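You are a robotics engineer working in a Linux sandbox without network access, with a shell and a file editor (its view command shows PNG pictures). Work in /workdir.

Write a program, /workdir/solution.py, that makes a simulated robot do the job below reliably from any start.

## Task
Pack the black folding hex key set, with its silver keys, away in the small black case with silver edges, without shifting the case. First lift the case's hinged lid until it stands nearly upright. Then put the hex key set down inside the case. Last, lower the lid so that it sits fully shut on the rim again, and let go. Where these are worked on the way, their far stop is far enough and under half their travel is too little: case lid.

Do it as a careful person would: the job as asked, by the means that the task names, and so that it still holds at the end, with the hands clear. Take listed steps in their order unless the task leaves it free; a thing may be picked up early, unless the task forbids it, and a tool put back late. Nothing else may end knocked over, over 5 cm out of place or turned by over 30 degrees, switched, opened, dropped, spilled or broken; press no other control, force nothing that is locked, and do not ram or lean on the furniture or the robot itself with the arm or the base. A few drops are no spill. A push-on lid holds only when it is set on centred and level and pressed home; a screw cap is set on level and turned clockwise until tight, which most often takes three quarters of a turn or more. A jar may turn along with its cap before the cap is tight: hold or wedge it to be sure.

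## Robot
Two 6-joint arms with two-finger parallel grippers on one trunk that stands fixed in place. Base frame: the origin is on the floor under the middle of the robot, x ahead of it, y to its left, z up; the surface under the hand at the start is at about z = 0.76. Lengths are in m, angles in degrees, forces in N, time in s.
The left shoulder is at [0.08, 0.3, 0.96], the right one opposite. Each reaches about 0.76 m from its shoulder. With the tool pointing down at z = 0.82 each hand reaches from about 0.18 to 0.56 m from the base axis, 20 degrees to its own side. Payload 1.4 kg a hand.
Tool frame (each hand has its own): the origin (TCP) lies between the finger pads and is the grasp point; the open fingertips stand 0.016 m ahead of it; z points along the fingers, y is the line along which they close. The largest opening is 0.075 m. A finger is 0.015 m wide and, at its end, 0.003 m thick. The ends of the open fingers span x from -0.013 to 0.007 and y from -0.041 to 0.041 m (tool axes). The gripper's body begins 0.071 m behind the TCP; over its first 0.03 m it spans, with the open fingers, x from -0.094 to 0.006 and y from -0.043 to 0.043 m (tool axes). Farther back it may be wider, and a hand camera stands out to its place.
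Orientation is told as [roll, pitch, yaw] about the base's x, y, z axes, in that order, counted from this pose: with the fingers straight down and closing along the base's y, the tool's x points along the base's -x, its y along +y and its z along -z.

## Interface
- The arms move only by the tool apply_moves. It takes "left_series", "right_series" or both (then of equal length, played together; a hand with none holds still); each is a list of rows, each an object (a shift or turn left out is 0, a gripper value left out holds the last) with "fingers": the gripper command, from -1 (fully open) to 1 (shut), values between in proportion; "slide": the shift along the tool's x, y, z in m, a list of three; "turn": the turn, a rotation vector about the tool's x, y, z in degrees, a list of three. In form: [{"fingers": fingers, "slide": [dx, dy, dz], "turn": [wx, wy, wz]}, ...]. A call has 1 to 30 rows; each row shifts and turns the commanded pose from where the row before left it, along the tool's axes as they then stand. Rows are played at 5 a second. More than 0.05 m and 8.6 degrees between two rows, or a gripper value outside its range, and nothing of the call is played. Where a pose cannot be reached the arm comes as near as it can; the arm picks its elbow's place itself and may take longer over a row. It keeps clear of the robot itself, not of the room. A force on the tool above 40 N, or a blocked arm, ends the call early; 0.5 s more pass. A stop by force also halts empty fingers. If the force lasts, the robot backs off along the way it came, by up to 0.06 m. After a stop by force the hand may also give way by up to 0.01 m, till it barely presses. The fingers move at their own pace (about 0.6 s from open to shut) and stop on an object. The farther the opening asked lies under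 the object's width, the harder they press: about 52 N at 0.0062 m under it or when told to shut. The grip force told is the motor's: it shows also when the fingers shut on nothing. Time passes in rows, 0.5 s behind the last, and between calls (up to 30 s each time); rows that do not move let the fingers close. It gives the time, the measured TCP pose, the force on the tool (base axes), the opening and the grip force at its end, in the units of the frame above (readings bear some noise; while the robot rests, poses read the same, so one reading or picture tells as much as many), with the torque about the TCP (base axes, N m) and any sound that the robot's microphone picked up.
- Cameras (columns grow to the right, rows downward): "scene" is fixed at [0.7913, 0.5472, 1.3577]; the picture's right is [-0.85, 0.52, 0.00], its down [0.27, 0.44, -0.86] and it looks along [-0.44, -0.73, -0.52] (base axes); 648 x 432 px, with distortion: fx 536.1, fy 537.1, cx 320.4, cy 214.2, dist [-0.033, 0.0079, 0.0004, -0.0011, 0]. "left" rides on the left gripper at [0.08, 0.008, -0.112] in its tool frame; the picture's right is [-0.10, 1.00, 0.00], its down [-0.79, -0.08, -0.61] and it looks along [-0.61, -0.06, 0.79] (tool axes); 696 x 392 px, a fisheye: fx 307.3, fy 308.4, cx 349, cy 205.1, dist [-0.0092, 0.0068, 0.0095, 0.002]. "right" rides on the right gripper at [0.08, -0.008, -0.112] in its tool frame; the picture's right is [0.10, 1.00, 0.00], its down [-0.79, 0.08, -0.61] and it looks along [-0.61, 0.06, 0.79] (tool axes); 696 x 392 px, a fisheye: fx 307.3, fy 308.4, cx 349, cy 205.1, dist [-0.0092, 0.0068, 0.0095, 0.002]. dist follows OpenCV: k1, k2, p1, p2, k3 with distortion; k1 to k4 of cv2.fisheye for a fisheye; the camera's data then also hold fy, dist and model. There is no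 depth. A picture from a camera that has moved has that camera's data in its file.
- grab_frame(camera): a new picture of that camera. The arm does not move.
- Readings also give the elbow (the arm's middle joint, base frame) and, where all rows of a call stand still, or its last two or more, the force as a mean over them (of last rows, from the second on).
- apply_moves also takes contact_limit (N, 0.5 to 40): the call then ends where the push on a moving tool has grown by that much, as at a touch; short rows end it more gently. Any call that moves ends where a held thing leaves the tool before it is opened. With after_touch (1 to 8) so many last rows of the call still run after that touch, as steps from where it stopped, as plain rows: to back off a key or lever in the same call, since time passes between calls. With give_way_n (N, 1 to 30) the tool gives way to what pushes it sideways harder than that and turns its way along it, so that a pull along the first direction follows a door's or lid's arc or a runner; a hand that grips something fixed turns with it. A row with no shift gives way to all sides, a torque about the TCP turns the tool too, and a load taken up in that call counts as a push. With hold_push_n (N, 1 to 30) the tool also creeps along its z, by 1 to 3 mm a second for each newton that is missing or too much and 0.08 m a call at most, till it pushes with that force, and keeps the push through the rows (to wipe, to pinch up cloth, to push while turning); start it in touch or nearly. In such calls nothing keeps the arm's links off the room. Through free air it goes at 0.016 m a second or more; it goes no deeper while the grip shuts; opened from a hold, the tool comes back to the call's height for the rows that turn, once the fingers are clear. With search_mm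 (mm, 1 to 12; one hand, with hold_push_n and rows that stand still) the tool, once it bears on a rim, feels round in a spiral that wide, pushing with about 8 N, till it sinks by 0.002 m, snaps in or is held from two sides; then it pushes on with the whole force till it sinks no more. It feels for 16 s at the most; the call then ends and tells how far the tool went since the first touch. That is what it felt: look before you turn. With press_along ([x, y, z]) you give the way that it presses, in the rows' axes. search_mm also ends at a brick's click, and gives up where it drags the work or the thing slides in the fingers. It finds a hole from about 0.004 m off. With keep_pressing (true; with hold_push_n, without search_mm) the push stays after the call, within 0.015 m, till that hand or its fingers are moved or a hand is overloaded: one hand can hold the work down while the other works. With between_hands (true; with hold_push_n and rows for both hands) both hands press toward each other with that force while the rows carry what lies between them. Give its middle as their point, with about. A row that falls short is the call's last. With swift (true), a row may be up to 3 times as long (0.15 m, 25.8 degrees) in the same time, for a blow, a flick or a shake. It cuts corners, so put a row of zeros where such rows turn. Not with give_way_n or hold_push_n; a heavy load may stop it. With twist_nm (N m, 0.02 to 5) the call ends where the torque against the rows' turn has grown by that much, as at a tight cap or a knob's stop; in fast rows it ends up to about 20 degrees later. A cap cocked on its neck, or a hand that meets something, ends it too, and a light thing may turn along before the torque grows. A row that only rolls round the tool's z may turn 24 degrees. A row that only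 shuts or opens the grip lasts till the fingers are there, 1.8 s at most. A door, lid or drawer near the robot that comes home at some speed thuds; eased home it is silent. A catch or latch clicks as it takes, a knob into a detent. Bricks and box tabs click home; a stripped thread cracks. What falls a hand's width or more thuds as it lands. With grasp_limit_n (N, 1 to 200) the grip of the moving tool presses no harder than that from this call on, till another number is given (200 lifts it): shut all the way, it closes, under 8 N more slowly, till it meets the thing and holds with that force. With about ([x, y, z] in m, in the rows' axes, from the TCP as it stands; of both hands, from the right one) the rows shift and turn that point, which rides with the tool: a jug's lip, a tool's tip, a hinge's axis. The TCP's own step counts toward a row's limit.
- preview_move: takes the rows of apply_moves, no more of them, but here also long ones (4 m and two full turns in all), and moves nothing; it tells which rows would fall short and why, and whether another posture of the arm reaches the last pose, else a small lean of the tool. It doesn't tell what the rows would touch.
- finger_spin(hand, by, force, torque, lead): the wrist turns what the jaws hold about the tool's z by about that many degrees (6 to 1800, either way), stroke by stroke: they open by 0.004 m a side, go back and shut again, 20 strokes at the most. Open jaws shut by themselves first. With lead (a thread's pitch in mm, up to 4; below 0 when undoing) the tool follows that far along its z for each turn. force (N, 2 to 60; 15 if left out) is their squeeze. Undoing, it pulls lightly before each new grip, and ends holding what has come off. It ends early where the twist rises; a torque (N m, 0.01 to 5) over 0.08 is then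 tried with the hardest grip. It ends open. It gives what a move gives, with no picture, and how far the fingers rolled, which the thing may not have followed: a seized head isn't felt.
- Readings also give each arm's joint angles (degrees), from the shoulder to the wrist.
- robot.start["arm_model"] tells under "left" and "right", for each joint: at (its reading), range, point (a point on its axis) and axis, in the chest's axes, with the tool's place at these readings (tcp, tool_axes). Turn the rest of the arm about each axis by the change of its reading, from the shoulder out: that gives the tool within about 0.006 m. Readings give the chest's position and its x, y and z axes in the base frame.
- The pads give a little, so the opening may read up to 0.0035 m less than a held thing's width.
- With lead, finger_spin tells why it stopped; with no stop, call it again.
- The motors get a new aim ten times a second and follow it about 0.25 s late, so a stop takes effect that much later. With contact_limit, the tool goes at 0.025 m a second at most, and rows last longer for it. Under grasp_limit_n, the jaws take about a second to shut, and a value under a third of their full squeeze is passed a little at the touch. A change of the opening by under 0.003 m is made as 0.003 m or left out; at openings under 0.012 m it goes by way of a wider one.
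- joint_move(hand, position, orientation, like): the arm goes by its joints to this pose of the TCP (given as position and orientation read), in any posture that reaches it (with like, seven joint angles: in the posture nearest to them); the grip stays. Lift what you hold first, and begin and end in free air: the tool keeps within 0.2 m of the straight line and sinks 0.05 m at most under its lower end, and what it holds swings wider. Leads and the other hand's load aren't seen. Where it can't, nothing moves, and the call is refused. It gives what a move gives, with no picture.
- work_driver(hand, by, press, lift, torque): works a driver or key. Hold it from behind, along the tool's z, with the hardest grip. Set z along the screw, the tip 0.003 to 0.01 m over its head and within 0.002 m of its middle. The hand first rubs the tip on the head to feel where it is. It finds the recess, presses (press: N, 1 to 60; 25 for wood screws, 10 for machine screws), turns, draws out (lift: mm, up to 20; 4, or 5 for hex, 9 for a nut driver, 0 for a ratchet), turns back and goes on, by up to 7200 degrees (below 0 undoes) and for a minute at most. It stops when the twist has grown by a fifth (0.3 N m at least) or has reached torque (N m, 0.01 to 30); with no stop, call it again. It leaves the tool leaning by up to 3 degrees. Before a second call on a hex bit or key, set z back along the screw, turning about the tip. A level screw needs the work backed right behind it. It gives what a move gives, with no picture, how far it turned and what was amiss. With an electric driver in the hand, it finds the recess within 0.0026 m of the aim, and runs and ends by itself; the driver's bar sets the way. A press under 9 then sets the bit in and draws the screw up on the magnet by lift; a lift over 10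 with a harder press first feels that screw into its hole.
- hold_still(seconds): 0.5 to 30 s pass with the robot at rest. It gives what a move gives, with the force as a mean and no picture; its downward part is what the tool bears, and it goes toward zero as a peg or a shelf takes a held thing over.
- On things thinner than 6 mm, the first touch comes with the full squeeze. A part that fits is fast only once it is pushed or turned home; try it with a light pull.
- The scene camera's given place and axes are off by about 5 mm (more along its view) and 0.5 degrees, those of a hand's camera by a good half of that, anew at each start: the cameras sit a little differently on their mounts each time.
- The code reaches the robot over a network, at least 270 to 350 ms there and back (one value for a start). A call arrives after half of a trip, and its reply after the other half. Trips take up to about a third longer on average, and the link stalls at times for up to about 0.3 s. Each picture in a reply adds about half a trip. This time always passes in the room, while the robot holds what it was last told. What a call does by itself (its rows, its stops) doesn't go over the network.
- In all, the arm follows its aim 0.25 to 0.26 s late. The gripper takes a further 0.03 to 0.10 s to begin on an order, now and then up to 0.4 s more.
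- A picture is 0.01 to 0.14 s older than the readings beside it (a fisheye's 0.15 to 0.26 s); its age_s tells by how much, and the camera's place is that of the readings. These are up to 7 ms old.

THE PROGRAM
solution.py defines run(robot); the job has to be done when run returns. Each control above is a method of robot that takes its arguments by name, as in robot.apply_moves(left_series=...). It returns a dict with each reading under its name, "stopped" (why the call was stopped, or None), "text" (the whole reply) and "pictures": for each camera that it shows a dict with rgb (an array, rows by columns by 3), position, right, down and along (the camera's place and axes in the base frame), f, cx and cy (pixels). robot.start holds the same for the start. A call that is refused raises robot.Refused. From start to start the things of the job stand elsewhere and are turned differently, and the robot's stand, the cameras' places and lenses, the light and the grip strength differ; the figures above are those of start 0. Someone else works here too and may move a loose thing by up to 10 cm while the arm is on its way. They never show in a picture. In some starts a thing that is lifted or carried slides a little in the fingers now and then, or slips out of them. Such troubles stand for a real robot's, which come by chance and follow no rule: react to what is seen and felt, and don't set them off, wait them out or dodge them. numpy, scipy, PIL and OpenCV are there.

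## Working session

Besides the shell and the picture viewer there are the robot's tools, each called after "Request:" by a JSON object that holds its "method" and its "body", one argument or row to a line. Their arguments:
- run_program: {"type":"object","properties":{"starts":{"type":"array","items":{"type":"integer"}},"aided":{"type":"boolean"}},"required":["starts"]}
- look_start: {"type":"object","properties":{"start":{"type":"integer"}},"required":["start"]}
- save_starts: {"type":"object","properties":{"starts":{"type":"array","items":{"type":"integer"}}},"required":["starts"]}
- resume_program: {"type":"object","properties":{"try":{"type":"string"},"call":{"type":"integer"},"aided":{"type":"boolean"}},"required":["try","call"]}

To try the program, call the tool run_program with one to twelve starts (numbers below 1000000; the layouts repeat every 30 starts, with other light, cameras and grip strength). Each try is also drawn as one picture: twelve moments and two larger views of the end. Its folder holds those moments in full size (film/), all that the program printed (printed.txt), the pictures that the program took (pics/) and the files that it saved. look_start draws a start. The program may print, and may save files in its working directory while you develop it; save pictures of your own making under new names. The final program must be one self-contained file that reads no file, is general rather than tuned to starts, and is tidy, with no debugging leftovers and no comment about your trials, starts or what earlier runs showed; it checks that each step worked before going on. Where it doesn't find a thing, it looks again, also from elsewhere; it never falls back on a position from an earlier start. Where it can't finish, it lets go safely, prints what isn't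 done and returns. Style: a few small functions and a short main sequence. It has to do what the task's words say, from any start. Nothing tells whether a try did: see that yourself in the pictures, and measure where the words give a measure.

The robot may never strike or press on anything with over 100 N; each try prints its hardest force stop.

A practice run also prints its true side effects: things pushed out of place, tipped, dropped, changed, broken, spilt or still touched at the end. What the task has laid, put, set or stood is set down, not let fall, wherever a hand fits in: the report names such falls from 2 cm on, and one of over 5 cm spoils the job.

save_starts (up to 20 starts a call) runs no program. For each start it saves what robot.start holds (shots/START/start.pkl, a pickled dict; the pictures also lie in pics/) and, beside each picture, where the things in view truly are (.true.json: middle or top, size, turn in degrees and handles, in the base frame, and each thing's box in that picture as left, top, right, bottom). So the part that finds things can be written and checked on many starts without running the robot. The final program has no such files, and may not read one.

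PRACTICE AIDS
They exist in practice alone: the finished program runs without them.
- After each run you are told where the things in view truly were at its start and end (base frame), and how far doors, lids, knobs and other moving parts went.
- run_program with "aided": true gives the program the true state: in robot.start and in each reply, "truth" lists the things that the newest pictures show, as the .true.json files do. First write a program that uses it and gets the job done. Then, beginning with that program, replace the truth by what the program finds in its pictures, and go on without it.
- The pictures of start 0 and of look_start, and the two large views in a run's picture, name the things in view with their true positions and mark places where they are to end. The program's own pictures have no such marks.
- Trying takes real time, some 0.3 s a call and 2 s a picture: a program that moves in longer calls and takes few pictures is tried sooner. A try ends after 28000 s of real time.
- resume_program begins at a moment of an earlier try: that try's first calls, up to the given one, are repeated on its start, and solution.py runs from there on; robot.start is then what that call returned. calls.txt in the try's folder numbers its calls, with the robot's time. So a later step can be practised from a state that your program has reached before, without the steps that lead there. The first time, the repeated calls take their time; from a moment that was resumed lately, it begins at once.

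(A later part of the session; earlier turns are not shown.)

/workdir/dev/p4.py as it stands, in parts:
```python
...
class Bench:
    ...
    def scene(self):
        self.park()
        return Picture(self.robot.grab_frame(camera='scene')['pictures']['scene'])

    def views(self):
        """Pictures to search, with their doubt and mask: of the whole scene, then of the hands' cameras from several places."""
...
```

```bash
cd /workdir; head -24 runs/026_start85/log.txt | cut -c1-200; echo; grep -n "search" runs/026_start{71,69,75}/log.txt | cut -c1-160
```

```text
[2] r travel [0.0 -50.0 116.0 40.0 0.0 0.0] [0.3 0.0 -0.9 1.1 -0.2 0.0] 
[3] search case 0 q0.73 [647.1 16.7 759.8 -91.1 -0.1 -0.3 -0.0 0.0]
[3] r travel [0.0 -50.0 116.0 40.0 0.0 0.0] [0.3 0.0 -0.9 1.1 -0.2 0.0] 
[4] search hex key set 0 q0.83 [506.3 -48.3 760.1 212.0 0.0 0.0 -0.0 0.0]
[4] r travel [0.0 -50.0 116.0 40.0 0.0 0.0] [0.3 0.0 -0.9 1.1 -0.2 0.0] 
[5] plan pinch left 1.6 47.300000000000004 [-0.1 59.9 0.0 0.0 -1.0 0.0]
[5] l grip 0.075 {} -> 0.075 lid -0 case [0.0 0.0 0.0] y0 hex [-69.6 145.8 10.0] y124 t0
[6] l travel [-30.0 36.0 65.0 20.0 9.0 -16.0] [0.0 -0.5 0.6 -0.2 -0.4 0.3] 
[8] l case 12 q0.79 [5.6 9.4 -1.5 -0.1 3.1 -0.4 0.6 0.0] a0.0 lid -0 case [0.0 0.0 0.0] y0 hex [-69.6 145.8 10.0] y124 t0
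[9] l grip 0.034 {} -> 0.0338 lid -0 case [0.0 0.0 0.0] y0 hex [-69.6 145.8 10.0] y124 t0
[10] l travel [-31.0 30.0 86.0 -11.0 26.0 -17.0] [0.1 1.0 -0.6 0.8 -0.2 0.1] 
[11]   move [-1.4 1.5 -2.6] 33.8 [-8.2 4.8 -0.1] lid -0 case [0.0 0.0 0.0] y0 hex [-69.6 145.8 10.0] y124 t0
[13] l case 3 q0.77 [0.3 0.7 -1.0 0.1 -0.1 -0.1 0.2 0.0] a0.0 lid -0 case [0.0 0.0 0.0] y0 hex [-69.6 145.8 10.0] y124 t0
[14]   move [-1.0 -0.0 -0.6] 33.8 [-5.2 2.6 0.7] lid -0 case [0.0 0.0 0.0] y0 hex [-69.6 145.8 10.0] y124 t0
[16] l case 3 q0.78 [0.1 0.0 -0.6 0.0 -0.0 -0.1 0.0 0.0] a0.0 lid -0 case [0.0 0.0 0.0] y0 hex [-69.6 145.8 10.0] y124 t0
[17]   move [0.1 -0.3 -0.1] 33.8 [-6.0 3.4 0.8] lid -0 case [0.0 0.0 0.0] y0 hex [-69.6 145.8 10.0] y124 t0
[18]   move [1.3 -0.8 3.2] 33.8 [-3.2 0.4 1.7] lid -0 case [0.0 -1.0 0.0] y-1 hex [-72.1 145.6 10.0] y125 t0
[19] l grip 0 {'force': 4.5} -> 0.0 lid -0 case [0.0 -2.0 0.0] y-2 hex [-74.7 145.3 10.0] y126 t0
[19] SAY opening the lid: the fingers missed the tab
[20]   move [-0.4 -0.0 -1.5] 0.0 [1.6 0.2 -2.5] lid -0 case [0.0 -2.0 0.0] y-2 hex [-74.7 145.3 10.0] y126 t0
[20] plan pinch left 1.6 47.300000000000004 [-0.1 59.7 0.0 0.0 -1.0 0.0]
[21] l grip 0.075 {} -> 0.075 lid -0 case [0.0 -2.0 0.0] y-2 hex [-74.7 145.3 10.0] y126 t0
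[24] l travel [-15.0 34.0 69.0 16.0 -21.0 -13.0] [0.1 -0.8 0.7 -0.6 0.2 -0.1] 
[26] l case 12 q0.81 [1.1 -1.2 -0.1 -1.3 -0.0 0.2 -0.2 -0.9] a-0.9 lid -0 case [0.0 -2.0 0.0] y-2 hex [-74.7 145.3 10.0] y126 t0

runs/026_start71/log.txt:2:[3] search case 0 q0.96 [707.1 64.9 759.8 213.3 -0.0 0.1 0.0 0.0]
runs/026_start71/log.txt:4:[4] search hex key set 0 q0.92 [528.0 118.1 759.9 350.8 -0.0 0.0 0.0 0.0]
runs/026_start71/log.txt:37:[44] search case 0 q0.92 [767.2 133.3 759.9 213.3 0.2 0.2 0.2 0.0]
runs/026_start71/log.txt:38:[44] search case 12 q0.72 [723.1 144.0 760.6 121.1 -0.3 -0.3 0.2 10.1]
runs/026_start71/log.txt:39:[44] search case 25 q0.46 [728.8 144.0 760.5 116.8 -0.4 -0.6 0.1 23.6]
runs/026_start71/log.txt:40:[44] search case 40 q0.34 [755.2 135.6 760.0 93.4 -0.1 -0.1 -0.0 40.1]
runs/026_start71/log.txt:41:[44] search case 55 q0.47 [766.3 132.2 761.1 393.2 0.6 0.1 0.2 42.3]
runs/026_start71/log.txt:42:[44] search case 70 q0.50 [752.6 138.9 760.3 117.9 -0.8 -1.3 0.3 69.1]
runs/026_start71/log.txt:43:[44] search case 84 q0.38 [584.0 -385.7 760.1 100.9 -0.4 -0.1 0.2 83.1]
runs/026_start71/log.txt:138:[171] search hex key set 0 q0.71 [532.6 -432.5 760.0 491.7 0.0 -0.0 0.0 0.0]
runs/026_start71/log.txt:139:[171] search hex key set 90 q0.71 [536.6 -429.8 760.0 493.7 -0.0 -0.0 -0.0 90.0]
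runs/026_start71/log.txt:140:[171] search hex key set -90 q0.73 [535.9 -429.1 760.0 313.4 -0.0 -0.0 -0.0 -90.0]
runs/026_start71/log.txt:141:[171] search hex key set 180 q0.55 [529.1 -427.7 760.0 133.1 0.0 0.0 -0.0 180.0]
runs/026_start71/log.txt:146:[176] search hex key set 0 q0.31 [548.0 -437.2 759.8 45.0 0.4 0.7 -0.1 0.0]
runs/026_start71/log.txt:147:[176] search hex key set 90 q0.35 [630.7 -280.2 760.1 319.7 -0.1 -0.4 -0.0 90.0]
runs/026_start71/log.txt:148:[176] search hex key set -90 q0.33 [639.3 -276.1 760.0 326.7 0.2 0.3 -0.1 -90.0]
runs/026_start71/log.txt:149:[176] search hex key set 180 q0.32 [623.0 -287.0 760.1 114.3 -0.3 -0.3 0.1 180.0]
runs/026_start71/log.txt:151:[178] search hex key set 0 q0.71 [532.6 -432.5 760.0 491.8 0.0 -0.0 0.0 0.0]
runs/026_start71/log.txt:152:[178] search hex key set 90 q0.72 [536.5 -429.8 760.0 493.7 -0.0 -0.0 -0.0 90.0]
runs/026_start71/log.txt:153:[178] search hex key set -90 q0.73 [535.8 -429.1 760.0 313.4 -0.0 -0.0 -0.0 -90.0]
runs/026_start71/log.txt:154:[178] search hex key set 180 q0.55 [529.0 -427.7 760.0 133.1 0.0 0.0 -0.0 180.0]
runs/026_start71/log.txt:160:[183] search hex key set 0 q0.32 [639.0 -283.3 759.8 114.2 0.4 0.6 0.0 0.0]
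runs/026_start71/log.txt:161:[183] search hex key set 90 q0.34 [629.0 -280.5 760.1 319.4 -0.1 -0.4 -0.0 90.0]
runs/026_start71/log.txt:162:[183] search hex key set -90 q0.31 [634.5 -279.5 760.0 138.4 0.2 0.1 -0.0 -90.0]
runs/026_start71/log.txt:163:[183] search hex key set 180 q0.43 [625.7 -289.4 759.8 315.2 0.3 1.0 -0.0 180.0]
runs/026_start71/log.txt:165:[185] search hex key set 0 q0.71 [532.6 -432.5 760.0 491.9 0.0 -0.0 0.0 0.0]
runs/026_start71/log.txt:166:[185] search hex key set 90 q0.72 [536.5 -429.8 760.0 493.5 -0.0 -0.0 -0.0 90.0]
runs/026_start71/log.txt:167:[185] search hex key set -90 q0.73 [535.8 -429.1 760.0 313.3 -0.0 -0.0 -0.0 -90.0]
runs/026_start71/log.txt:168:[185] search hex key set 180 q0.55 [529.1 -427.7 760.0 493.1 0.0 0.0 -0.0 180.0]
runs/026_start71/log.txt:174:[190] search hex key set 0 q0.30 [577.7 -391.0 760.0 59.8 -0.1 0.2 -0.1 0.0]
runs/026_start71/log.txt:175:[190] search hex key set 90 q0.34 [581.4 -248.9 759.9 162.4 -0.7 0.1 0.1 90.0]
runs/026_start71/log.txt:176:[190] search hex key set -90 q0.39 [820.7 -6.0 760.0 181.6 0.1 0.1 0.1 -90.0]
runs/026_start71/log.txt:177:[190] search hex key set 180 q0.43 [632.8 -287.6 759.9 314.4 0.2 0.7 0.0 180.0]
runs/026_start71/log.txt:179:[192] search hex key set 0 q0.71 [532.6 -432.4 760.0 491.7 0.0 -0.0 0.0 0.0]
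runs/026_start71/log.txt:180:[192] search hex key set 90 q0.72 [536.5 -429.8 760.0 493.7 -0.0 -0.0 -0.0 90.0]
runs/026_start71/log.txt:181:[192] search hex key set -90 q0.73 [535.9 -429.1 760.0 313.4 -0.0 -0.0 -0.0 -90.0]
runs/026_start71/log.txt:182:[192] search hex key set 180 q0.55 [528.6 -426.9 760.0 312.8 0.1 0.1 0.0 180.0]
runs/026_start71/log.txt:188:[197] search hex key set 0 q0.35 [642.6 -269.2 759.9 317.9 0.3 0.6 0.1 0.0]
runs/026_start71/log.txt:189:[197] search hex key set 90 q0.33 [576.9 -249.6 760.0 524.5 -0.6 0.1 0.1 90.0]
runs/026_start71/log.txt:190:[197] search hex key set -90 q0.44 [820.0 -9.3 760.0 183.2 0.1 0.2 0.2 -90.0]
runs/026_start71/log.txt:191:[197] search hex key set 180 q0.44 [626.9 -287.3 759.8 315.4 0.3 0.9 0.0 180.0]
runs/026_start71/log.txt:193:[199] search hex key set 0 q0.71 [532.7 -432.5 760.0 491.8 0.0 -0.0 0.0 0.0]
runs/026_start71/log.txt:194:[199] search hex key set 90 q0.72 [536.5 -429.8 760.0 493.6 -0.0 -0.0 -0.0 90.0]
runs/026_start71/log.txt:195:[199] search hex key set -90 q0.73 [535.8 -429.1 760.0 313.4 -0.0 -0.0 -0.0 -90.0]
runs/026_start71/log.txt:196:[199] search hex key set 180 q0.55 [529.1 -427.7 760.0 133.1 0.0 0.0 -0.0 180.0]
runs/026_start71/log.txt:213:[215] search hex key set 0 q0.42 [573.1 -410.0 760.0 401.8 0.5 0.0 -0.2 0.0]
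runs/026_start71/log.txt:214:[215] search hex key set 90 q0.34 [613.6 -265.0 759.9 319.6 0.1 0.8 0.1 90.0]
runs/026_start71/log.txt:215:[215] search hex key set -90 q0.32 [636.3 -302.4 759.9 317.5 0.4 0.5 -0.0 -90.0]
runs/026_start71/log.txt:216:[215] search hex key set 180 q0.45 [574.3 -411.1 759.9 41.3 0.7 0.2 -0.2 180.0]
runs/026_start71/log.txt:218:[217] search hex key set 0 q0.72 [532.8 -432.6 760.0 491.8 0.0 -0.0 0.0 0.0]
runs/026_start71/log.txt:219:[217] search hex key set 90 q0.72 [536.6 -429.9 760.0 493.5 -0.0 -0.0 -0.0 90.0]
runs/026_start71/log.txt:220:[217] search hex key set -90 q0.73 [535.9 -429.1 760.0 313.3 -0.0 -0.0 -0.0 -90.0]
runs/026_start71/log.txt:221:[217] search hex key set 180 q0.56 [529.2 -427.7 760.0 132.7 0.0 0.0 -0.0 180.0]
runs/026_start71/log.txt:227:[222] search hex key set 0 q0.28 [605.4 -418.8 759.9 27.7 0.2 0.4 -0.2 0.0]
runs/026_start71/log.txt:228:[222] search hex key set 90 q0.30 [676.5 -271.4 760.1 328.9 0.1 -0.3 -0.0 90.0]
runs/026_start71/log.txt:229:[222] search hex key set -90 q0.35 [679.2 -270.6 760.1 507.2 0.2 -0.2 -0.0 -90.0]
runs/026_start71/log.txt:230:[222] search hex key set 180 q0.28 [572.4 -440.4 760.0 319.5 -0.1 -0.0 -0.0 180.0]
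runs/026_start71/log.txt:232:[224] search hex key set 0 q0.73 [532.7 -432.5 760.0 491.8 0.0 -0.0 0.0 0.0]
runs/026_start71/log.txt:233:[224] search hex key set 90 q0.72 [536.6 -429.9 760.0 493.4 -0.0 -0.0 -0.0 90.0]
runs/026_start71/log.txt:234:[224] search hex key set -90 q0.50 [282.0 -112.7 760.0 631.0 -0.0 0.0 0.0 -90.0]
runs/026_start71/log.txt:235:[224] search hex key set 180 q0.56 [529.2 -427.7 760.0 492.7 0.0 0.0 -0.0 180.0]
runs/026_start69/log.txt:2:[3] search case 0 q0.85 [615.4 -162.4 760.0 427.5 0.0 -0.1 -0.1 0.0]
runs/026_start69/log.txt:4:[4] search hex key set 0 q0.91 [668.9 35.3 759.9 -45.4 0.0 0.0 0.0 0.0]
runs/026_start69/log.txt:56:[72] search hex key set 0 q0.93 [667.6 39.1 759.9 -45.0 0.0 0.1 -0.0 0.0]
runs/026_start69/log.txt:57:[72] search hex key set 90 q0.83 [604.0 -329.0 760.0 316.6 0.1 0.0 0.0 90.0]
runs/026_start69/log.txt:58:[72] search hex key set -90 q0.61 [630.1 -338.0 759.9 -80.0 0.3 0.1 -0.0 -90.0]
runs/026_start69/log.txt:59:[72] search hex key set 180 q0.82 [667.6 37.3 759.9 -45.0 0.1 0.1 0.0 180.0]
runs/026_start69/log.txt:96:[126] search hex key set 0 q0.94 [672.5 39.5 759.9 -45.4 0.0 0.0 0.0 0.0]
runs/026_start69/log.txt:97:[126] search hex key set 90 q0.79 [609.5 -331.3 759.9 312.1 0.1 0.1 -0.1 90.0]
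runs/026_start69/log.txt:98:[126] search hex key set -90 q0.44 [665.1 52.0 760.0 140.9 0.0 0.0 -0.0 -90.0]
runs/026_start69/log.txt:99:[126] search hex key set 180 q0.84 [671.4 39.2 759.9 314.6 0.0 0.0 0.0 180.0]
runs/026_start69/log.txt:119:[154] search hex key set 0 q0.93 [653.1 56.3 759.9 306.2 0.1 -0.0 0.0 0.0]
runs/026_start69/log.txt:120:[154] search hex key set 90 q0.79 [609.5 -331.3 759.9 311.9 0.1 0.1 -0.1 90.0]
runs/026_start69/log.txt:121:[154] search hex key set -90 q0.86 [609.6 -333.6 759.9 132.2 0.2 0.1 -0.1 -90.0]
runs/026_start69/log.txt:122:[154] search hex key set 180 q0.82 [654.6 56.0 759.9 126.2 0.1 0.1 -0.0 180.0]
runs/026_start69/log.txt:142:[179] search hex key set 0 q0.42 [609.6 39.1 760.0 156.6 0.0 -0.0 0.0 0.0]
runs/026_start69/log.txt:143:[179] search hex key set 90 q0.89 [612.3 66.6 759.9 -28.4 0.0 0.0 -0.0 90.0]
runs/026_start69/log.txt:144:[179] search hex key set -90 q0.93 [612.6 66.2 759.9 -28.7 0.0 0.0 -0.0 -90.0]
runs/026_start69/log.txt:145:[179] search hex key set 180 q0.53 [622.8 -339.7 760.1 98.6 -0.1 -0.0 0.0 180.0]
runs/026_start69/log.txt:165:[210] search case 0 q0.20 [621.5 -161.1 760.0 426.0 0.1 -0.0 0.0 0.0]
runs/026_start69/log.txt:166:[210] search case 12 q0.21 [623.3 -159.7 760.0 429.9 0.2 -0.1 0.1 11.8]
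runs/026_start69/log.txt:167:[210] search case 25 q0.19 [619.6 -156.8 760.0 68.3 0.3 0.0 0.1 25.2]
runs/026_start69/log.txt:168:[210] search case 40 q0.26 [624.6 -156.9 759.9 427.5 0.1 -0.1 0.1 40.2]
runs/026_start69/log.txt:169:[210] search case 55 q0.24 [573.8 -283.0 760.0 256.8 -0.1 0.3 -0.1 52.8]
runs/026_start69/log.txt:170:[210] search case 70 q0.22 [674.7 -96.2 760.0 201.7 -0.2 -0.3 -0.1 69.5]
runs/026_start69/log.txt:171:[210] search case 84 q0.31 [623.8 -169.0 759.5 67.4 0.3 0.6 -0.0 83.0]
runs/026_start69/log.txt:175:[214] search hex key set 0 q0.92 [423.9 -290.5 759.9 175.2 0.0 0.1 -0.2 0.0]
runs/026_start69/log.txt:176:[214] search hex key set 90 q0.85 [417.5 -281.1 760.0 -6.5 -0.0 0.0 0.0 90.0]
runs/026_start69/log.txt:177:[214] search hex key set -90 q0.85 [417.9 -285.4 759.9 174.2 0.1 -0.0 0.0 -90.0]
runs/026_start69/log.txt:178:[214] search hex key set 180 q0.92 [417.8 -291.6 759.9 175.5 0.1 -0.0 0.0 180.0]
runs/026_start69/log.txt:195:[234] search hex key set 0 q0.93 [417.2 -291.6 759.9 180.2 0.0 -0.0 0.0 0.0]
runs/026_start69/log.txt:196:[234] search hex key set 90 q0.82 [417.8 -283.0 760.0 -0.9 -0.0 0.0 -0.0 90.0]
runs/026_start69/log.txt:197:[234] search hex key set -90 q0.84 [417.1 -286.5 759.9 179.9 0.1 0.0 0.0 -90.0]
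runs/026_start69/log.txt:198:[234] search hex key set 180 q0.91 [417.0 -293.2 759.9 180.0 0.1 -0.0 0.0 180.0]
runs/026_start69/log.txt:239:[293] search hex key set 0 q0.28 [645.7 -320.1 760.2 411.0 -0.4 -0.2 0.1 0.0]
runs/026_start69/log.txt:240:[293] search hex key set 90 q0.80 [609.3 -331.6 759.9 -47.3 0.1 0.1 -0.1 90.0]
runs/026_start69/log.txt:241:[293] search hex key set -90 q0.86 [609.5 -333.8 759.9 132.6 0.2 0.1 -0.1 -90.0]
runs/026_start69/log.txt:242:[293] search hex key set 180 q0.56 [624.2 -343.3 760.0 458.8 -0.1 0.0 -0.0 180.0]
runs/026_start69/log.txt:247:[299] search hex key set 0 q0.31 [628.2 -345.6 759.8 494.6 0.1 0.6 0.1 0.0]
runs/026_start69/log.txt:248:[299] search hex key set 90 q0.18 [628.6 -343.8 759.9 494.9 0.3 0.3 -0.0 90.0]
runs/026_start69/log.txt:249:[299] search hex key set -90 q0.23 [603.8 -296.7 760.0 48.7 0.0 -0.0 -0.1 -90.0]
runs/026_start69/log.txt:250:[299] search hex key set 180 q0.28 [849.2 -146.3 760.0 21.9 -0.0 0.4 0.0 180.0]
runs/026_start69/log.txt:252:[301] search hex key set 0 q0.27 [646.0 -324.8 760.2 410.0 -0.3 -0.2 0.1 0.0]
runs/026_start69/log.txt:253:[301] search hex key set 90 q0.81 [609.2 -331.6 759.9 -47.2 0.1 0.1 -0.1 90.0]
runs/026_start69/log.txt:254:[301] search hex key set -90 q0.86 [609.5 -333.8 759.9 132.6 0.2 0.1 -0.1 -90.0]
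runs/026_start69/log.txt:255:[301] search hex key set 180 q0.56 [624.2 -343.3 760.0 458.8 -0.1 0.0 -0.0 180.0]
runs/026_start69/log.txt:261:[306] search hex key set 0 q0.38 [634.7 -349.2 759.8 495.1 0.4 0.7 0.0 0.0]
runs/026_start69/log.txt:262:[306] search hex key set 90 q0.24 [630.6 -349.6 760.0 332.8 -0.1 0.0 -0.1 90.0]
runs/026_start69/log.txt:263:[306] search hex key set -90 q0.23 [630.4 -349.9 760.0 333.5 0.1 -0.0 -0.1 -90.0]
runs/026_start69/log.txt:264:[306] search hex key set 180 q0.38 [634.1 -348.9 759.9 315.3 0.4 0.6 -0.1 180.0]
runs/026_start69/log.txt:266:[308] search hex key set 0 q0.27 [645.6 -319.9 760.2 412.3 -0.4 -0.2 0.1 0.0]
runs/026_start69/log.txt:267:[308] search hex key set 90 q0.81 [609.2 -331.6 759.9 -47.1 0.1 0.1 -0.1 90.0]
runs/026_start69/log.txt:268:[308] search hex key set -90 q0.86 [609.5 -333.8 759.9 132.7 0.2 0.1 -0.1 -90.0]
runs/026_start69/log.txt:269:[308] search hex key set 180 q0.56 [624.3 -343.3 760.0 458.8 -0.1 0.0 -0.0 180.0]
runs/026_start75/log.txt:2:[3] search case 0 q0.92 [684.2 179.3 760.2 176.4 0.4 -0.2 -0.0 0.0]
runs/026_start75/log.txt:4:[4] search hex key set 0 q0.84 [572.0 45.4 759.9 383.0 0.0 0.1 0.1 0.0]
runs/026_start75/log.txt:93:[121] search hex key set 0 q0.54 [813.1 266.0 760.0 506.3 0.0 0.0 0.1 0.0]
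runs/026_start75/log.txt:94:[121] search hex key set 90 q0.39 [561.7 -365.6 760.0 45.2 -0.0 -0.0 -0.0 90.0]
runs/026_start75/log.txt:95:[121] search hex key set -90 q0.49 [557.8 -420.0 760.0 310.6 0.0 -0.1 0.0 -90.0]
runs/026_start75/log.txt:96:[121] search hex key set 180 q0.69 [799.9 259.1 759.9 162.3 -0.1 0.1 0.0 180.0]
runs/026_start75/log.txt:101:[127] search hex key set 0 q0.10 [838.3 265.1 760.0 166.8 -0.1 -0.2 -0.3 0.0]
runs/026_start75/log.txt:102:[127] search hex key set 90 q0.18 [842.2 251.1 760.1 521.5 0.0 -0.5 0.2 90.0]
runs/026_start75/log.txt:103:[127] search hex key set -90 q0.18 [844.3 255.3 760.0 342.2 -0.1 0.2 -0.5 -90.0]
runs/026_start75/log.txt:104:[127] search hex key set 180 q0.09 [808.1 254.2 760.0 520.0 -0.1 -0.1 0.1 180.0]
runs/026_start75/log.txt:106:[129] search hex key set 0 q0.53 [811.5 267.5 760.0 506.6 -0.0 0.0 0.0 0.0]
runs/026_start75/log.txt:107:[129] search hex key set 90 q0.41 [561.6 -365.8 760.0 45.3 -0.0 -0.0 -0.0 90.0]
runs/026_start75/log.txt:108:[129] search hex key set -90 q0.49 [557.9 -420.0 760.0 310.8 0.0 -0.1 0.0 -90.0]
runs/026_start75/log.txt:109:[129] search hex key set 180 q0.68 [800.1 259.1 759.9 162.3 -0.1 0.1 0.0 180.0]
runs/026_start75/log.txt:115:[134] search hex key set 0 q0.29 [616.1 -284.3 760.0 93.9 -0.1 0.1 0.1 0.0]
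runs/026_start75/log.txt:116:[134] search hex key set 90 q0.55 [608.5 -366.2 760.0 87.5 -0.4 -0.2 0.1 90.0]
runs/026_start75/log.txt:117:[134] search hex key set -90 q0.71 [606.2 -365.5 760.0 95.5 -0.2 0.0 -0.2 -90.0]
runs/026_start75/log.txt:118:[134] search hex key set 180 q0.37 [612.4 -417.2 760.1 75.9 -0.7 -0.1 -0.0 180.0]
runs/026_start75/log.txt:124:[140] search hex key set 0 q0.27 [836.8 -421.5 760.0 2.7 -0.2 0.1 0.2 0.0]
runs/026_start75/log.txt:125:[140] search hex key set 90 q0.46 [541.5 -421.9 760.0 498.5 -0.1 -0.1 -0.0 90.0]
runs/026_start75/log.txt:126:[140] search hex key set -90 q0.32 [830.0 -437.2 760.0 363.0 -1.0 0.1 0.2 -90.0]
runs/026_start75/log.txt:127:[140] search hex key set 180 q0.26 [841.6 -447.2 760.0 362.6 0.1 0.2 -0.1 180.0]
runs/026_start75/log.txt:129:[142] search hex key set 0 q0.54 [811.3 267.5 760.0 506.5 -0.0 0.0 0.0 0.0]
runs/026_start75/log.txt:130:[142] search hex key set 90 q0.40 [561.7 -365.7 760.0 45.3 -0.0 -0.0 -0.0 90.0]
runs/026_start75/log.txt:131:[142] search hex key set -90 q0.49 [557.9 -420.0 760.0 310.7 0.0 -0.1 0.0 -90.0]
runs/026_start75/log.txt:132:[142] search hex key set 180 q0.72 [799.5 257.2 760.0 523.9 -0.1 0.1 0.0 180.0]
runs/026_start75/log.txt:138:[147] search hex key set 0 q0.12 [836.9 246.3 760.0 -17.5 0.1 0.2 0.0 0.0]
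runs/026_start75/log.txt:139:[147] search hex key set 90 q0.31 [616.5 -285.0 760.0 77.7 0.0 0.0 -0.0 90.0]
runs/026_start75/log.txt:140:[147] search hex key set -90 q0.41 [613.5 -255.6 760.0 386.1 -0.1 0.1 0.1 -90.0]
runs/026_start75/log.txt:141:[147] search hex key set 180 q0.24 [730.9 -444.7 759.9 102.1 0.8 0.2 -0.0 180.0]
runs/026_start75/log.txt:143:[149] search hex key set 0 q0.54 [811.2 267.6 760.0 506.5 -0.0 0.0 0.0 0.0]
runs/026_start75/log.txt:144:[149] search hex key set 90 q0.39 [561.6 -365.7 760.0 45.3 -0.0 -0.0 -0.0 90.0]
runs/026_start75/log.txt:145:[149] search hex key set -90 q0.49 [557.8 -420.0 760.0 310.6 0.0 -0.1 0.0 -90.0]
runs/026_start75/log.txt:146:[149] search hex key set 180 q0.68 [799.9 259.1 759.9 162.4 -0.1 0.1 0.0 180.0]
runs/026_start75/log.txt:148:[152] search hex key set 0 q0.37 [615.5 -351.6 760.0 136.8 0.0 -0.1 -0.2 0.0]
runs/026_start75/log.txt:149:[152] search hex key set 90 q0.37 [404.1 -389.8 760.0 -53.0 0.3 0.5 0.6 90.0]
runs/026_start75/log.txt:150:[152] search hex key set -90 q0.30 [530.9 -288.5 760.0 271.2 -0.2 0.2 -0.1 -90.0]
runs/026_start75/log.txt:151:[152] search hex key set 180 q0.36 [833.8 111.1 760.0 312.3 -0.0 -0.3 0.0 180.0]
runs/026_start75/log.txt:153:[156] search hex key set 0 q0.65 [821.3 26.9 760.0 310.0 -0.1 0.2 0.0 0.0]
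runs/026_start75/log.txt:154:[156] search hex key set 90 q0.73 [598.8 158.3 760.0 398.3 -0.8 -0.5 0.1 90.0]
runs/026_start75/log.txt:155:[156] search hex key set -90 q0.71 [590.5 180.4 760.0 45.4 -0.0 -0.5 0.0 -90.0]
runs/026_start75/log.txt:156:[156] search hex key set 180 q0.50 [822.5 26.8 760.0 319.2 1.0 0.5 -0.5 180.0]
runs/026_start75/log.txt:162:[162] search hex key set 0 q0.19 [815.4 -52.4 760.0 113.0 -0.2 0.1 -0.0 0.0]
runs/026_start75/log.txt:163:[162] search hex key set 90 q0.28 [836.8 133.3 760.1 292.0 0.2 -0.7 0.4 90.0]
runs/026_start75/log.txt:164:[162] search hex key set -90 q0.27 [833.4 -92.1 760.0 135.0 -0.0 -0.2 0.0 -90.0]
runs/026_start75/log.txt:165:[162] search hex key set 180 q0.13 [808.4 -54.2 760.0 151.1 -0.0 -0.1 0.1 180.0]
runs/026_start75/log.txt:167:[164] search hex key set 0 q0.55 [813.1 266.1 760.0 506.4 0.0 0.1 0.1 0.0]
runs/026_start75/log.txt:168:[164] search hex key set 90 q0.40 [561.6 -365.7 760.0 45.3 -0.0 -0.0 -0.0 90.0]
runs/026_start75/log.txt:169:[164] search hex key set -90 q0.49 [557.8 -420.0 760.0 310.6 0.0 -0.1 0.0 -90.0]
runs/026_start75/log.txt:170:[164] search hex key set 180 q0.68 [799.9 259.1 759.9 162.3 -0.1 0.1 0.0 180.0]
runs/026_start75/log.txt:176:[169] search hex key set 0 q0.51 [596.9 -377.2 760.0 274.9 0.2 -0.1 0.2 0.0]
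runs/026_start75/log.txt:177:[169] search hex key set 90 q0.63 [611.9 -426.9 759.9 275.5 1.1 -0.1 -0.2 90.0]
runs/026_start75/log.txt:178:[169] search hex key set -90 q0.66 [612.0 -427.1 759.9 95.4 1.0 -0.2 -0.2 -90.0]
runs/026_start75/log.txt:179:[169] search hex key set 180 q0.33 [592.2 -335.1 759.9 454.8 0.6 -0.0 0.3 180.0]
runs/026_start75/log.txt:181:[171] search hex key set 0 q0.57 [812.8 266.2 760.0 506.4 0.0 0.1 0.1 0.0]
runs/026_start75/log.txt:182:[171] search hex key set 90 q0.39 [561.7 -365.7 760.0 45.2 -0.0 -0.0 -0.0 90.0]
runs/026_start75/log.txt:183:[171] search hex key set -90 q0.49 [557.8 -420.0 760.0 310.5 0.0 -0.1 0.0 -90.0]
runs/026_start75/log.txt:184:[171] search hex key set 180 q0.68 [800.0 259.1 759.9 162.3 -0.1 0.1 0.0 180.0]
runs/026_start75/log.txt:190:[176] search hex key set 0 q0.10 [834.4 247.4 760.0 -18.9 0.0 0.0 0.0 0.0]
runs/026_start75/log.txt:191:[176] search hex key set 90 q0.30 [739.0 -441.3 760.0 113.0 0.3 0.1 -0.1 90.0]
runs/026_start75/log.txt:192:[176] search hex key set -90 q0.44 [617.6 -264.5 760.0 33.1 0.1 0.1 0.1 -90.0]
runs/026_start75/log.txt:193:[176] search hex key set 180 q0.09 [731.0 -444.7 759.9 102.9 0.8 0.2 -0.0 180.0]
runs/026_start75/log.txt:195:[178] search hex key set 0 q0.53 [811.5 267.5 760.0 506.6 -0.0 0.0 0.0 0.0]
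runs/026_start75/log.txt:196:[178] search hex key set 90 q0.40 [561.6 -365.7 760.0 45.2 -0.0 -0.0 -0.0 90.0]
runs/026_start75/log.txt:197:[178] search hex key set -90 q0.49 [557.8 -420.0 760.0 310.6 0.0 -0.1 0.0 -90.0]
runs/026_start75/log.txt:198:[178] search hex key set 180 q0.72 [799.5 257.2 760.0 523.9 -0.1 0.1 0.0 180.0]
```

View /workdir/runs/026_start75/views.png

```text
read_image /workdir/runs/026_start75/views.png failed: ret.returncode=1, ret.stderr=b'convert: the picture is 1920x5120 pixels; each side may be at most 4096\n'
```

```bash
cd /workdir; ls runs/026_start75/pics | grep scene | head -5; ls runs/026_start71/pics | grep scene | head -8; ls runs/026_start69/pics | grep scene; ls runs/026_start85/pics | grep scene; python3 - <<'E'
import cv2,numpy as np,glob
def sc(s): return sorted(glob.glob(f'/workdir/runs/026_start{s}/pics/*scene.png'))
ims=[cv2.imread(f) for f in (sc(75)[2],sc(75)[-1],sc(71)[2],sc(71)[-1],sc(69)[2],sc(69)[-1])]
cv2.imwrite('/workdir/viz/a.png',np.vstack([np.hstack(ims[i:i+2]) for i in (0,2,4)]))
E
```

```text
000_scene.json
000_scene.png
003_scene.json
003_scene.png
004_scene.json
000_scene.json
000_scene.png
003_scene.json
003_scene.png
004_scene.json
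004_scene.png
005_scene.json
005_scene.png
000_scene.json
000_scene.png
003_scene.json
003_scene.png
004_scene.json
004_scene.png
005_scene.json
005_scene.png
061_scene.json
061_scene.png
091_scene.json
091_scene.png
153_scene.json
153_scene.png
184_scene.json
184_scene.png
211_scene.json
211_scene.png
250_scene.json
250_scene.png
271_scene.json
271_scene.png
333_scene.json
333_scene.png
341_scene.json
341_scene.png
348_scene.json
348_scene.png
000_scene.json
000_scene.png
003_scene.json
003_scene.png
004_scene.json
004_scene.png
005_scene.json
005_scene.png
```

View /workdir/viz/a.png

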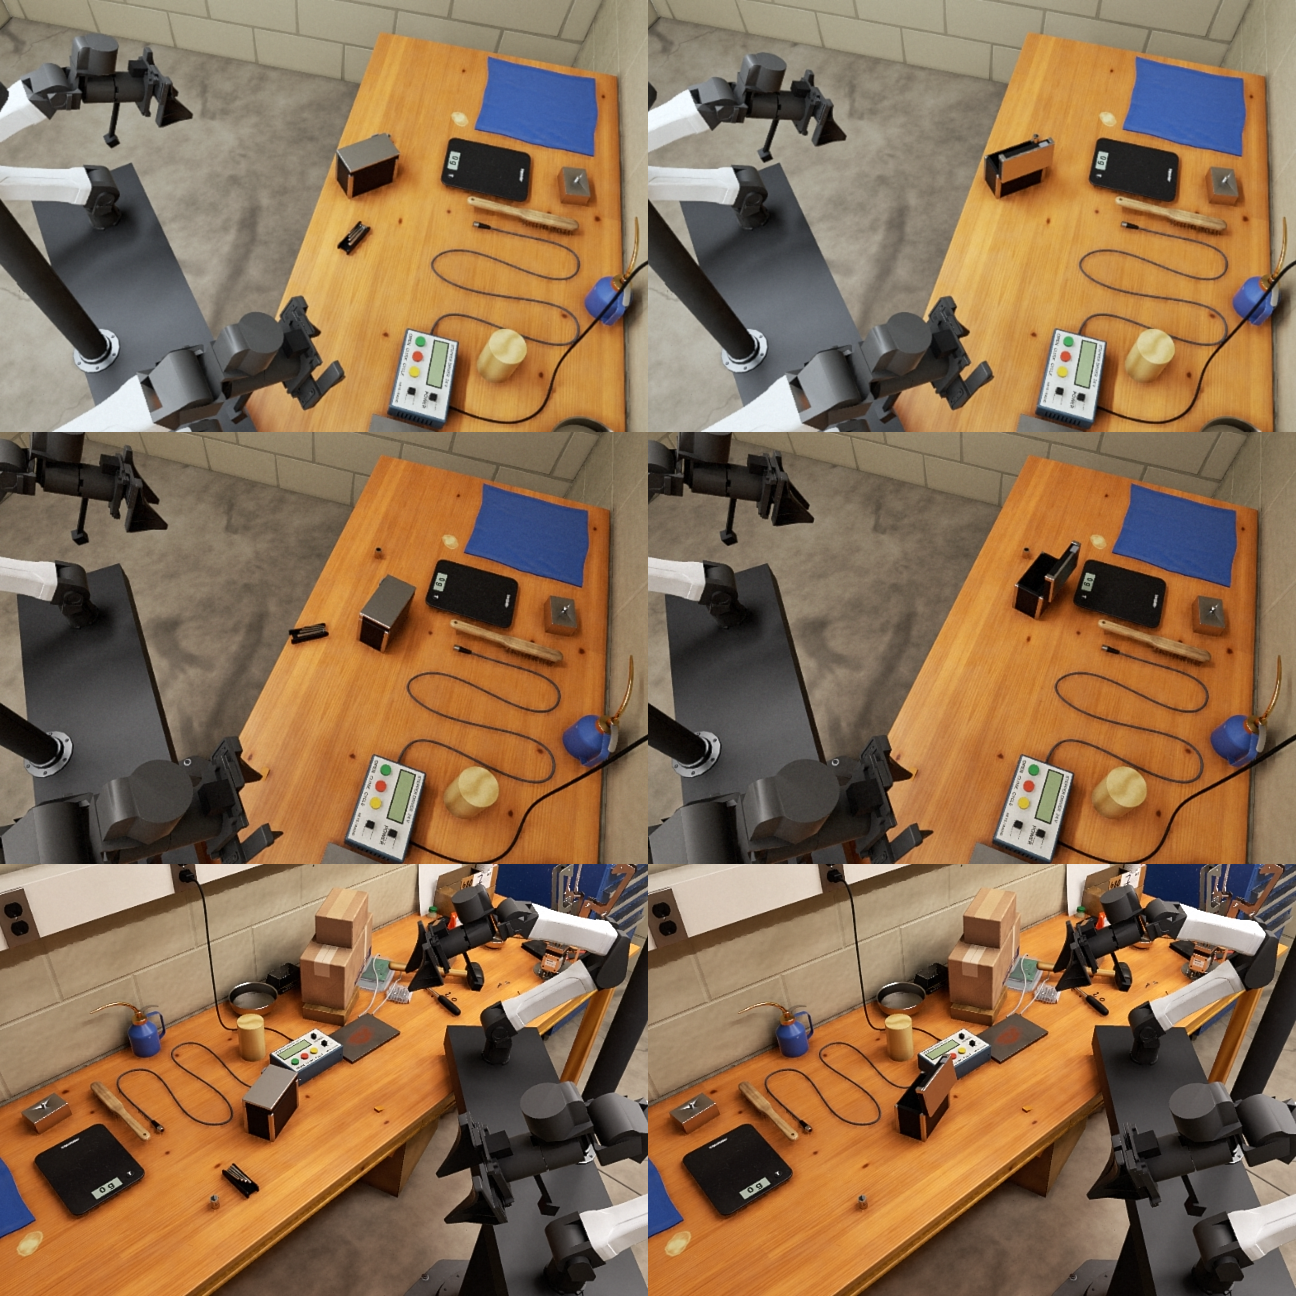

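```bash
cd /workdir; ls runs/026_start85/pics | head -30 | tr '\n' ' '; python3 - <<'E'
import cv2,numpy as np,glob
v=cv2.imread('/workdir/runs/026_start85/views.png')[:320]
s=cv2.imread('/workdir/runs/026_start85/pics/003_scene.png');l=cv2.imread(sorted(glob.glob('/workdir/runs/026_start85/pics/*left.png'))[1])
row=np.zeros((432,1920,3),np.uint8);row[:,:648]=s;row[:392,648:648+696]=l
cv2.imwrite('/workdir/viz/a.png',np.vstack([v,row]))
E
cat dev/common.py | head -40; head -30 dev/t9.py
```

```text
000_left.json 000_left.png 000_right.json 000_right.png 000_scene.json 000_scene.png 003_scene.json 003_scene.png 004_scene.json 004_scene.png 005_scene.json 005_scene.png 009_left.json 009_left.png 015_left.json 015_left.png 019_left.json 019_left.png 032_left.json 032_left.png 041_left.json 041_left.png 045_left.json 045_left.png 055_right.json 055_right.png 064_right.json 064_right.png 068_right.json 068_right.png import pickle, json, numpy as np, cv2, glob
def load(s):
    d=pickle.load(open(f'/workdir/shots/{s}/start.pkl','rb'))
    T={}
    for c in ['scene','left','right']:
        for t in json.load(open(f'/workdir/shots/{s}/pics/000_{c}.true.json'))['things']:
            T.setdefault(t['name'],dict(t)); T[t['name']]['box_'+c]=t.get('box')
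    return d,T
import sys,time; sys.path.insert(0,'/workdir/dev')
exec(''.join(open(f'/workdir/dev/p{i}.py').read() for i in(1,2,3)))
from common import load
np.set_printoptions(suppress=True,linewidth=200,formatter={'float':lambda v:f'{v:.3g}' if abs(v)>=1 else f'{v:.2f}'})
def setup(s):
    d,T=load(s)
    class R: start=d
    hands=[Hand(R,n) for n in('left','right')]
    case=Thing('case',None,0.135,0.055,5);keys=Thing('keys',None,0.05,0.01,0)
    for t,n in((case,'instrument case'),(keys,'folding hex key set')): t.place=np.array([*T[n]['centre'][:2],TABLE]);t.yaw=T[n]['yaw']
    return hands,case,keys
if __name__=='__main__':
  for s in range(int(sys.argv[1]),int(sys.argv[2])):
    hands,case,keys=setup(s);out=f'{s:2d}';t=time.time()
    for a,g in((0,OPEN),(84,SHUT)):
        case.angle=a
        try: w=plan_lid(hands,case,g);out+=f' |{w.kind} {w.hand.name[0]} {w.cost:.1f} {w.goal:.0f} {w.numbers[:4].round(1)}'
        except Setback: out+=' |NONE'
    print(out,f'{time.time()-t:.0f}s')
```

View /workdir/viz/a.png

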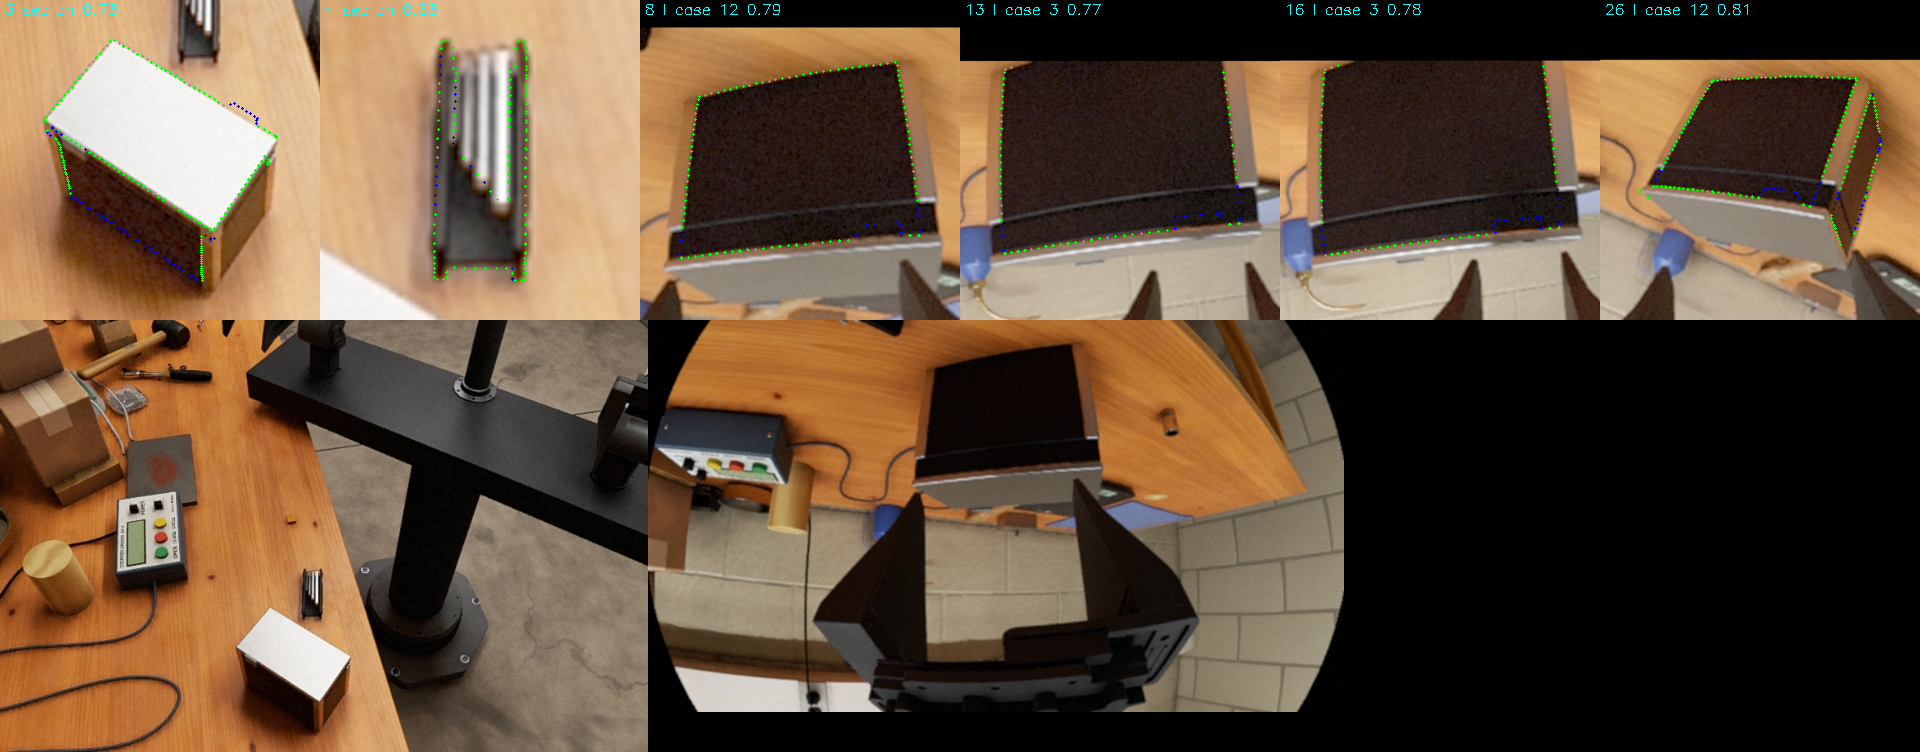

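```bash
cd /workdir; cat dev/t45.py | head -50; ls runs | tr '\n' ' '; ls runs/*/looks.pkl | wc -l
```

```text
import sys
exec(open('/workdir/dev/t9.py').read().split("if __name__")[0])
ims=[]
for s in range(0,30):
    d,T=load(s);pic=Picture(d['pictures']['scene'])
    cells = grid(np.arange(200) * 0.004, np.arange(200) * 0.004 - 0.4, [TABLE])
    red, warm = pic.planes
    plain = cv2.erode(red, np.ones((2, 2))) > 0.72 * cv2.medianBlur(red.astype(np.uint8), 21)
    usual = np.quantile(warm, 0.97)
    bare=pic.shows(pic.wood * plain * (warm > 0.5 * usual), cells).reshape(200,200)
    space=0.004*distance_transform_edt(bare)
    core=cells[space.ravel()>0.035][:,:2]
    eq=ConvexHull(core).equations
    ins=0.035-(cells[:,:2]@eq[:,:2].T+eq[:,2]).max(-1)
    uv=pic.pixel(cells).astype(np.float32).reshape(200,200,2)
    im=cv2.remap(d['pictures']['scene']['rgb'][:,:,::-1].copy(),uv[...,0],uv[...,1],cv2.INTER_LINEAR)
    im[(np.abs(ins)<0.003).reshape(200,200)]=(255,0,0);im[(space>0)&(space<0.005)]=(0,255,0)
    for n in('instrument case','folding hex key set'):
        c=T[n]['centre'];cv2.circle(im,(int((c[1]+0.4)/0.004),int(c[0]/0.004)),3,(255,0,255),-1)
    im=im[::-1,::-1].copy();cv2.putText(im,str(s),(4,14),0,0.5,(255,255,0),1);ims.append(im)
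cv2.imwrite('../viz/d.png',np.vstack([np.hstack(ims[i:i+6]) for i in range(0,30,6)]))
003_start16 004_start16 005_start14 006_start22 007_start21 008_start21 009_start3 010_start13 010_start18 011_start50 011_start8 012_start21 012_start23 013_start21 014_start21 015_start11 015_start21 015_start8 016_start21 016_start24 016_start25 016_start3 017_start0 017_start25 017_start29 017_start9 018_start20 018_start28 018_start6 018_start9 019_start20 019_start23 019_start25 019_start8 020_start25 021_start11 021_start17 021_start25 021_start8 022_start25 022_start8 023_start20 023_start25 023_start8 024_start25 025_start17 025_start23 025_start26 025_start38 025_start55 026_start63 026_start68 026_start69 026_start71 026_start75 026_start77 026_start80 026_start83 026_start85 026_start86 37
```

```bash
cd /workdir; grep -l "looks.pkl" dev/*.py; cat $(grep -l "looks.pkl" dev/t*.py | tail -1) | head -50
```

```text
dev/d1.py
dev/t23.py
dev/t29.py
dev/t34.py
dev/t35.py
from t23 import *
np.set_printoptions(formatter={'float':lambda v:f'{v:.2f}'})
for s in (0,6,9,20,23,25,28):
    d,T=load(s)
    class R: start=d
    for n in('left','right'):
        h=Hand(R,n);F=to_pose(h.root,h.read);P=frame(Rotation.from_euler('xyz',d[n+'_orientation'],degrees=True).as_matrix()@rot(Y,180),d[n+'_position'])
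        M=inv(P)@Picture(d['pictures'][n]).pose
        print(s,n[0],(P-F)[:3,3]*1e3,turn_of(P[:3,:3]@F[:3,:3].T),to_joints(h.root,P)-h.read,d['chest position'],M[:3,3]*1e3)
print(d['left_joint angles'],d['left_position'],d['left_orientation'],d['chest axes'],d['pictures']['left']['position'],d['pictures']['left']['along'])
for r in pickle.load(open('../runs/018_start6/looks.pkl','rb')):
    d=r['data'];h=r['hand'];P=frame(np.stack([d[k] for k in ('right', 'down', 'along')], 1), d['position'])
    F=to_pose(h['root'],h['read'])@h['given_mount'];print(r['n'],h['name'][0],h['read'].round(),(P-F)[:3,3]*1e3,turn_of(P[:3,:3]@F[:3,:3].T))
```

```bash
cd /workdir; cat dev/t23.py; cat dev/t34.py | head -30
```

```text
# true camera poses of looks -> errs.pkl
from t9 import *
import pickle,glob,json,os
CASE=lambda T,a:[(BODY,T),(LID,T@hinged(a))]
def looks(run):
    pics={}
    for f in glob.glob(run+'/pics/*.json'):
        j=json.load(open(f));pics[tuple(np.round(j['position'],4))+tuple(np.round(j['along'],3))]=f[:-5]+'.png'
    for r in pickle.load(open(run+'/looks.pkl','rb')):
        d=r['data'];key=np.r_[d['position'],d['along']];k=min(pics,key=lambda k:norm(np.array(k)-key))
        d=dict(d,rgb=cv2.imread(pics[k])[:,:,::-1].copy());h=Hand.__new__(Hand);vars(h).update(r['hand'])
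        for a in('load',):
            if getattr(h,a) is not None and np.ndim(getattr(h,a))==0: setattr(h,a,None)
        yield r,d,h
if __name__=='__main__':
  for run in sys.argv[1:]:
    out=[]
    for r,d,h in looks(run):
        T=r['truth']
        if r['thing'][0]!='case' or 'instrument case' not in T: continue
        c=T['instrument case'];P=frame(rot(Z,c['yaw']),[*c['centre'][:2],TABLE]);a=T['case lid']['now']
        pic=Picture(d);G=to_pose(h.root,h.read+getattr(h,'offsets',0));h.offsets=np.zeros(6);F=h.pose();pic.pose=F@h.mount;tw=getattr(h,'twist',G[:3,:3]@F[:3,:3].T)
        # x: error of tool (shift, turn about tcp), yaw, lid
        def model(x): return CASE(inv(shift(x[...,:3])@about(rot(x[...,3:6]),F[:3,3]))@P@frame(rot(Z,x[...,6])),a+x[...,7])+h.mask()
        starts=[np.r_[0,0,0,turn_of(tw),0,0],np.r_[(G-F)[:3,3]+P[:3,3]-r['after'][0],turn_of(tw),0,0]]
        if out and out[-1]['name']==h.name: starts.append(out[-1]['x'])
        e=Outline(pic,model(starts[0]),150)
        if e.size<30: continue
        C=starts[0]+RANDOM.normal(size=(6000,8))*[.008,.008,.012,2,2,2,0,0]
        sc=e.contrast(model(C),2,6);starts+=list(C[np.argsort(-sc)[:5]])
        q,x=best_fit(pic,model,np.zeros(8),[.015]*3+[5]*3+[.3,.4],starts,(14,10,7,5,3,2,2))
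        e=Outline(pic,model(x))
        if e.size<20: continue
        uv,nn=e.pixels(model(x));off,clear=e.offsets(uv,nn,2);u=np.array([1e-3]*3+[1]*5)
        J=((e.pixels(model(x+0.01*np.diag(u)))[0]-uv)*nn).sum(-1).T*100;w=clear/(1+(off/0.6)**2)**2
        out.append(dict(info=J.T*w@J,grad=J.T*w@off,count=e.size,angle=a,doubt=r['doubt'],name=h.name,n=r['n'],q=h.read,F=F,x=x,score=q,load=h.load is not None,root=h.root,mount=h.mount,given=h.given_mount,was=r['score'],P=P))
    pickle.dump(out,open(run+'/errs.pkl','wb'))
from t23 import *
for run in sorted(glob.glob('../runs/01[789]*')):
    out=[]
    for r in pickle.load(open(run+'/looks.pkl','rb')):
        d=r['data'];h=r['hand'];P=frame(np.stack([d[k] for k in ('right', 'down', 'along')], 1), d['position'])
        D=inv(to_pose(h['root'],h['read'])@h['given_mount'])@P
        e=(norm(D[:3,3])*1e3,norm(turn_of(D[:3,:3])))
        if e[0]>1.5 or e[1]>0.4: out.append(f"{r['n']}:{r['doubt']*1e3:.0f}:{e[0]:.1f}mm/{e[1]:.1f}")
    print(run[8:],d.get('age_s'),len(pickle.load(open(run+'/looks.pkl','rb'))),out)
```

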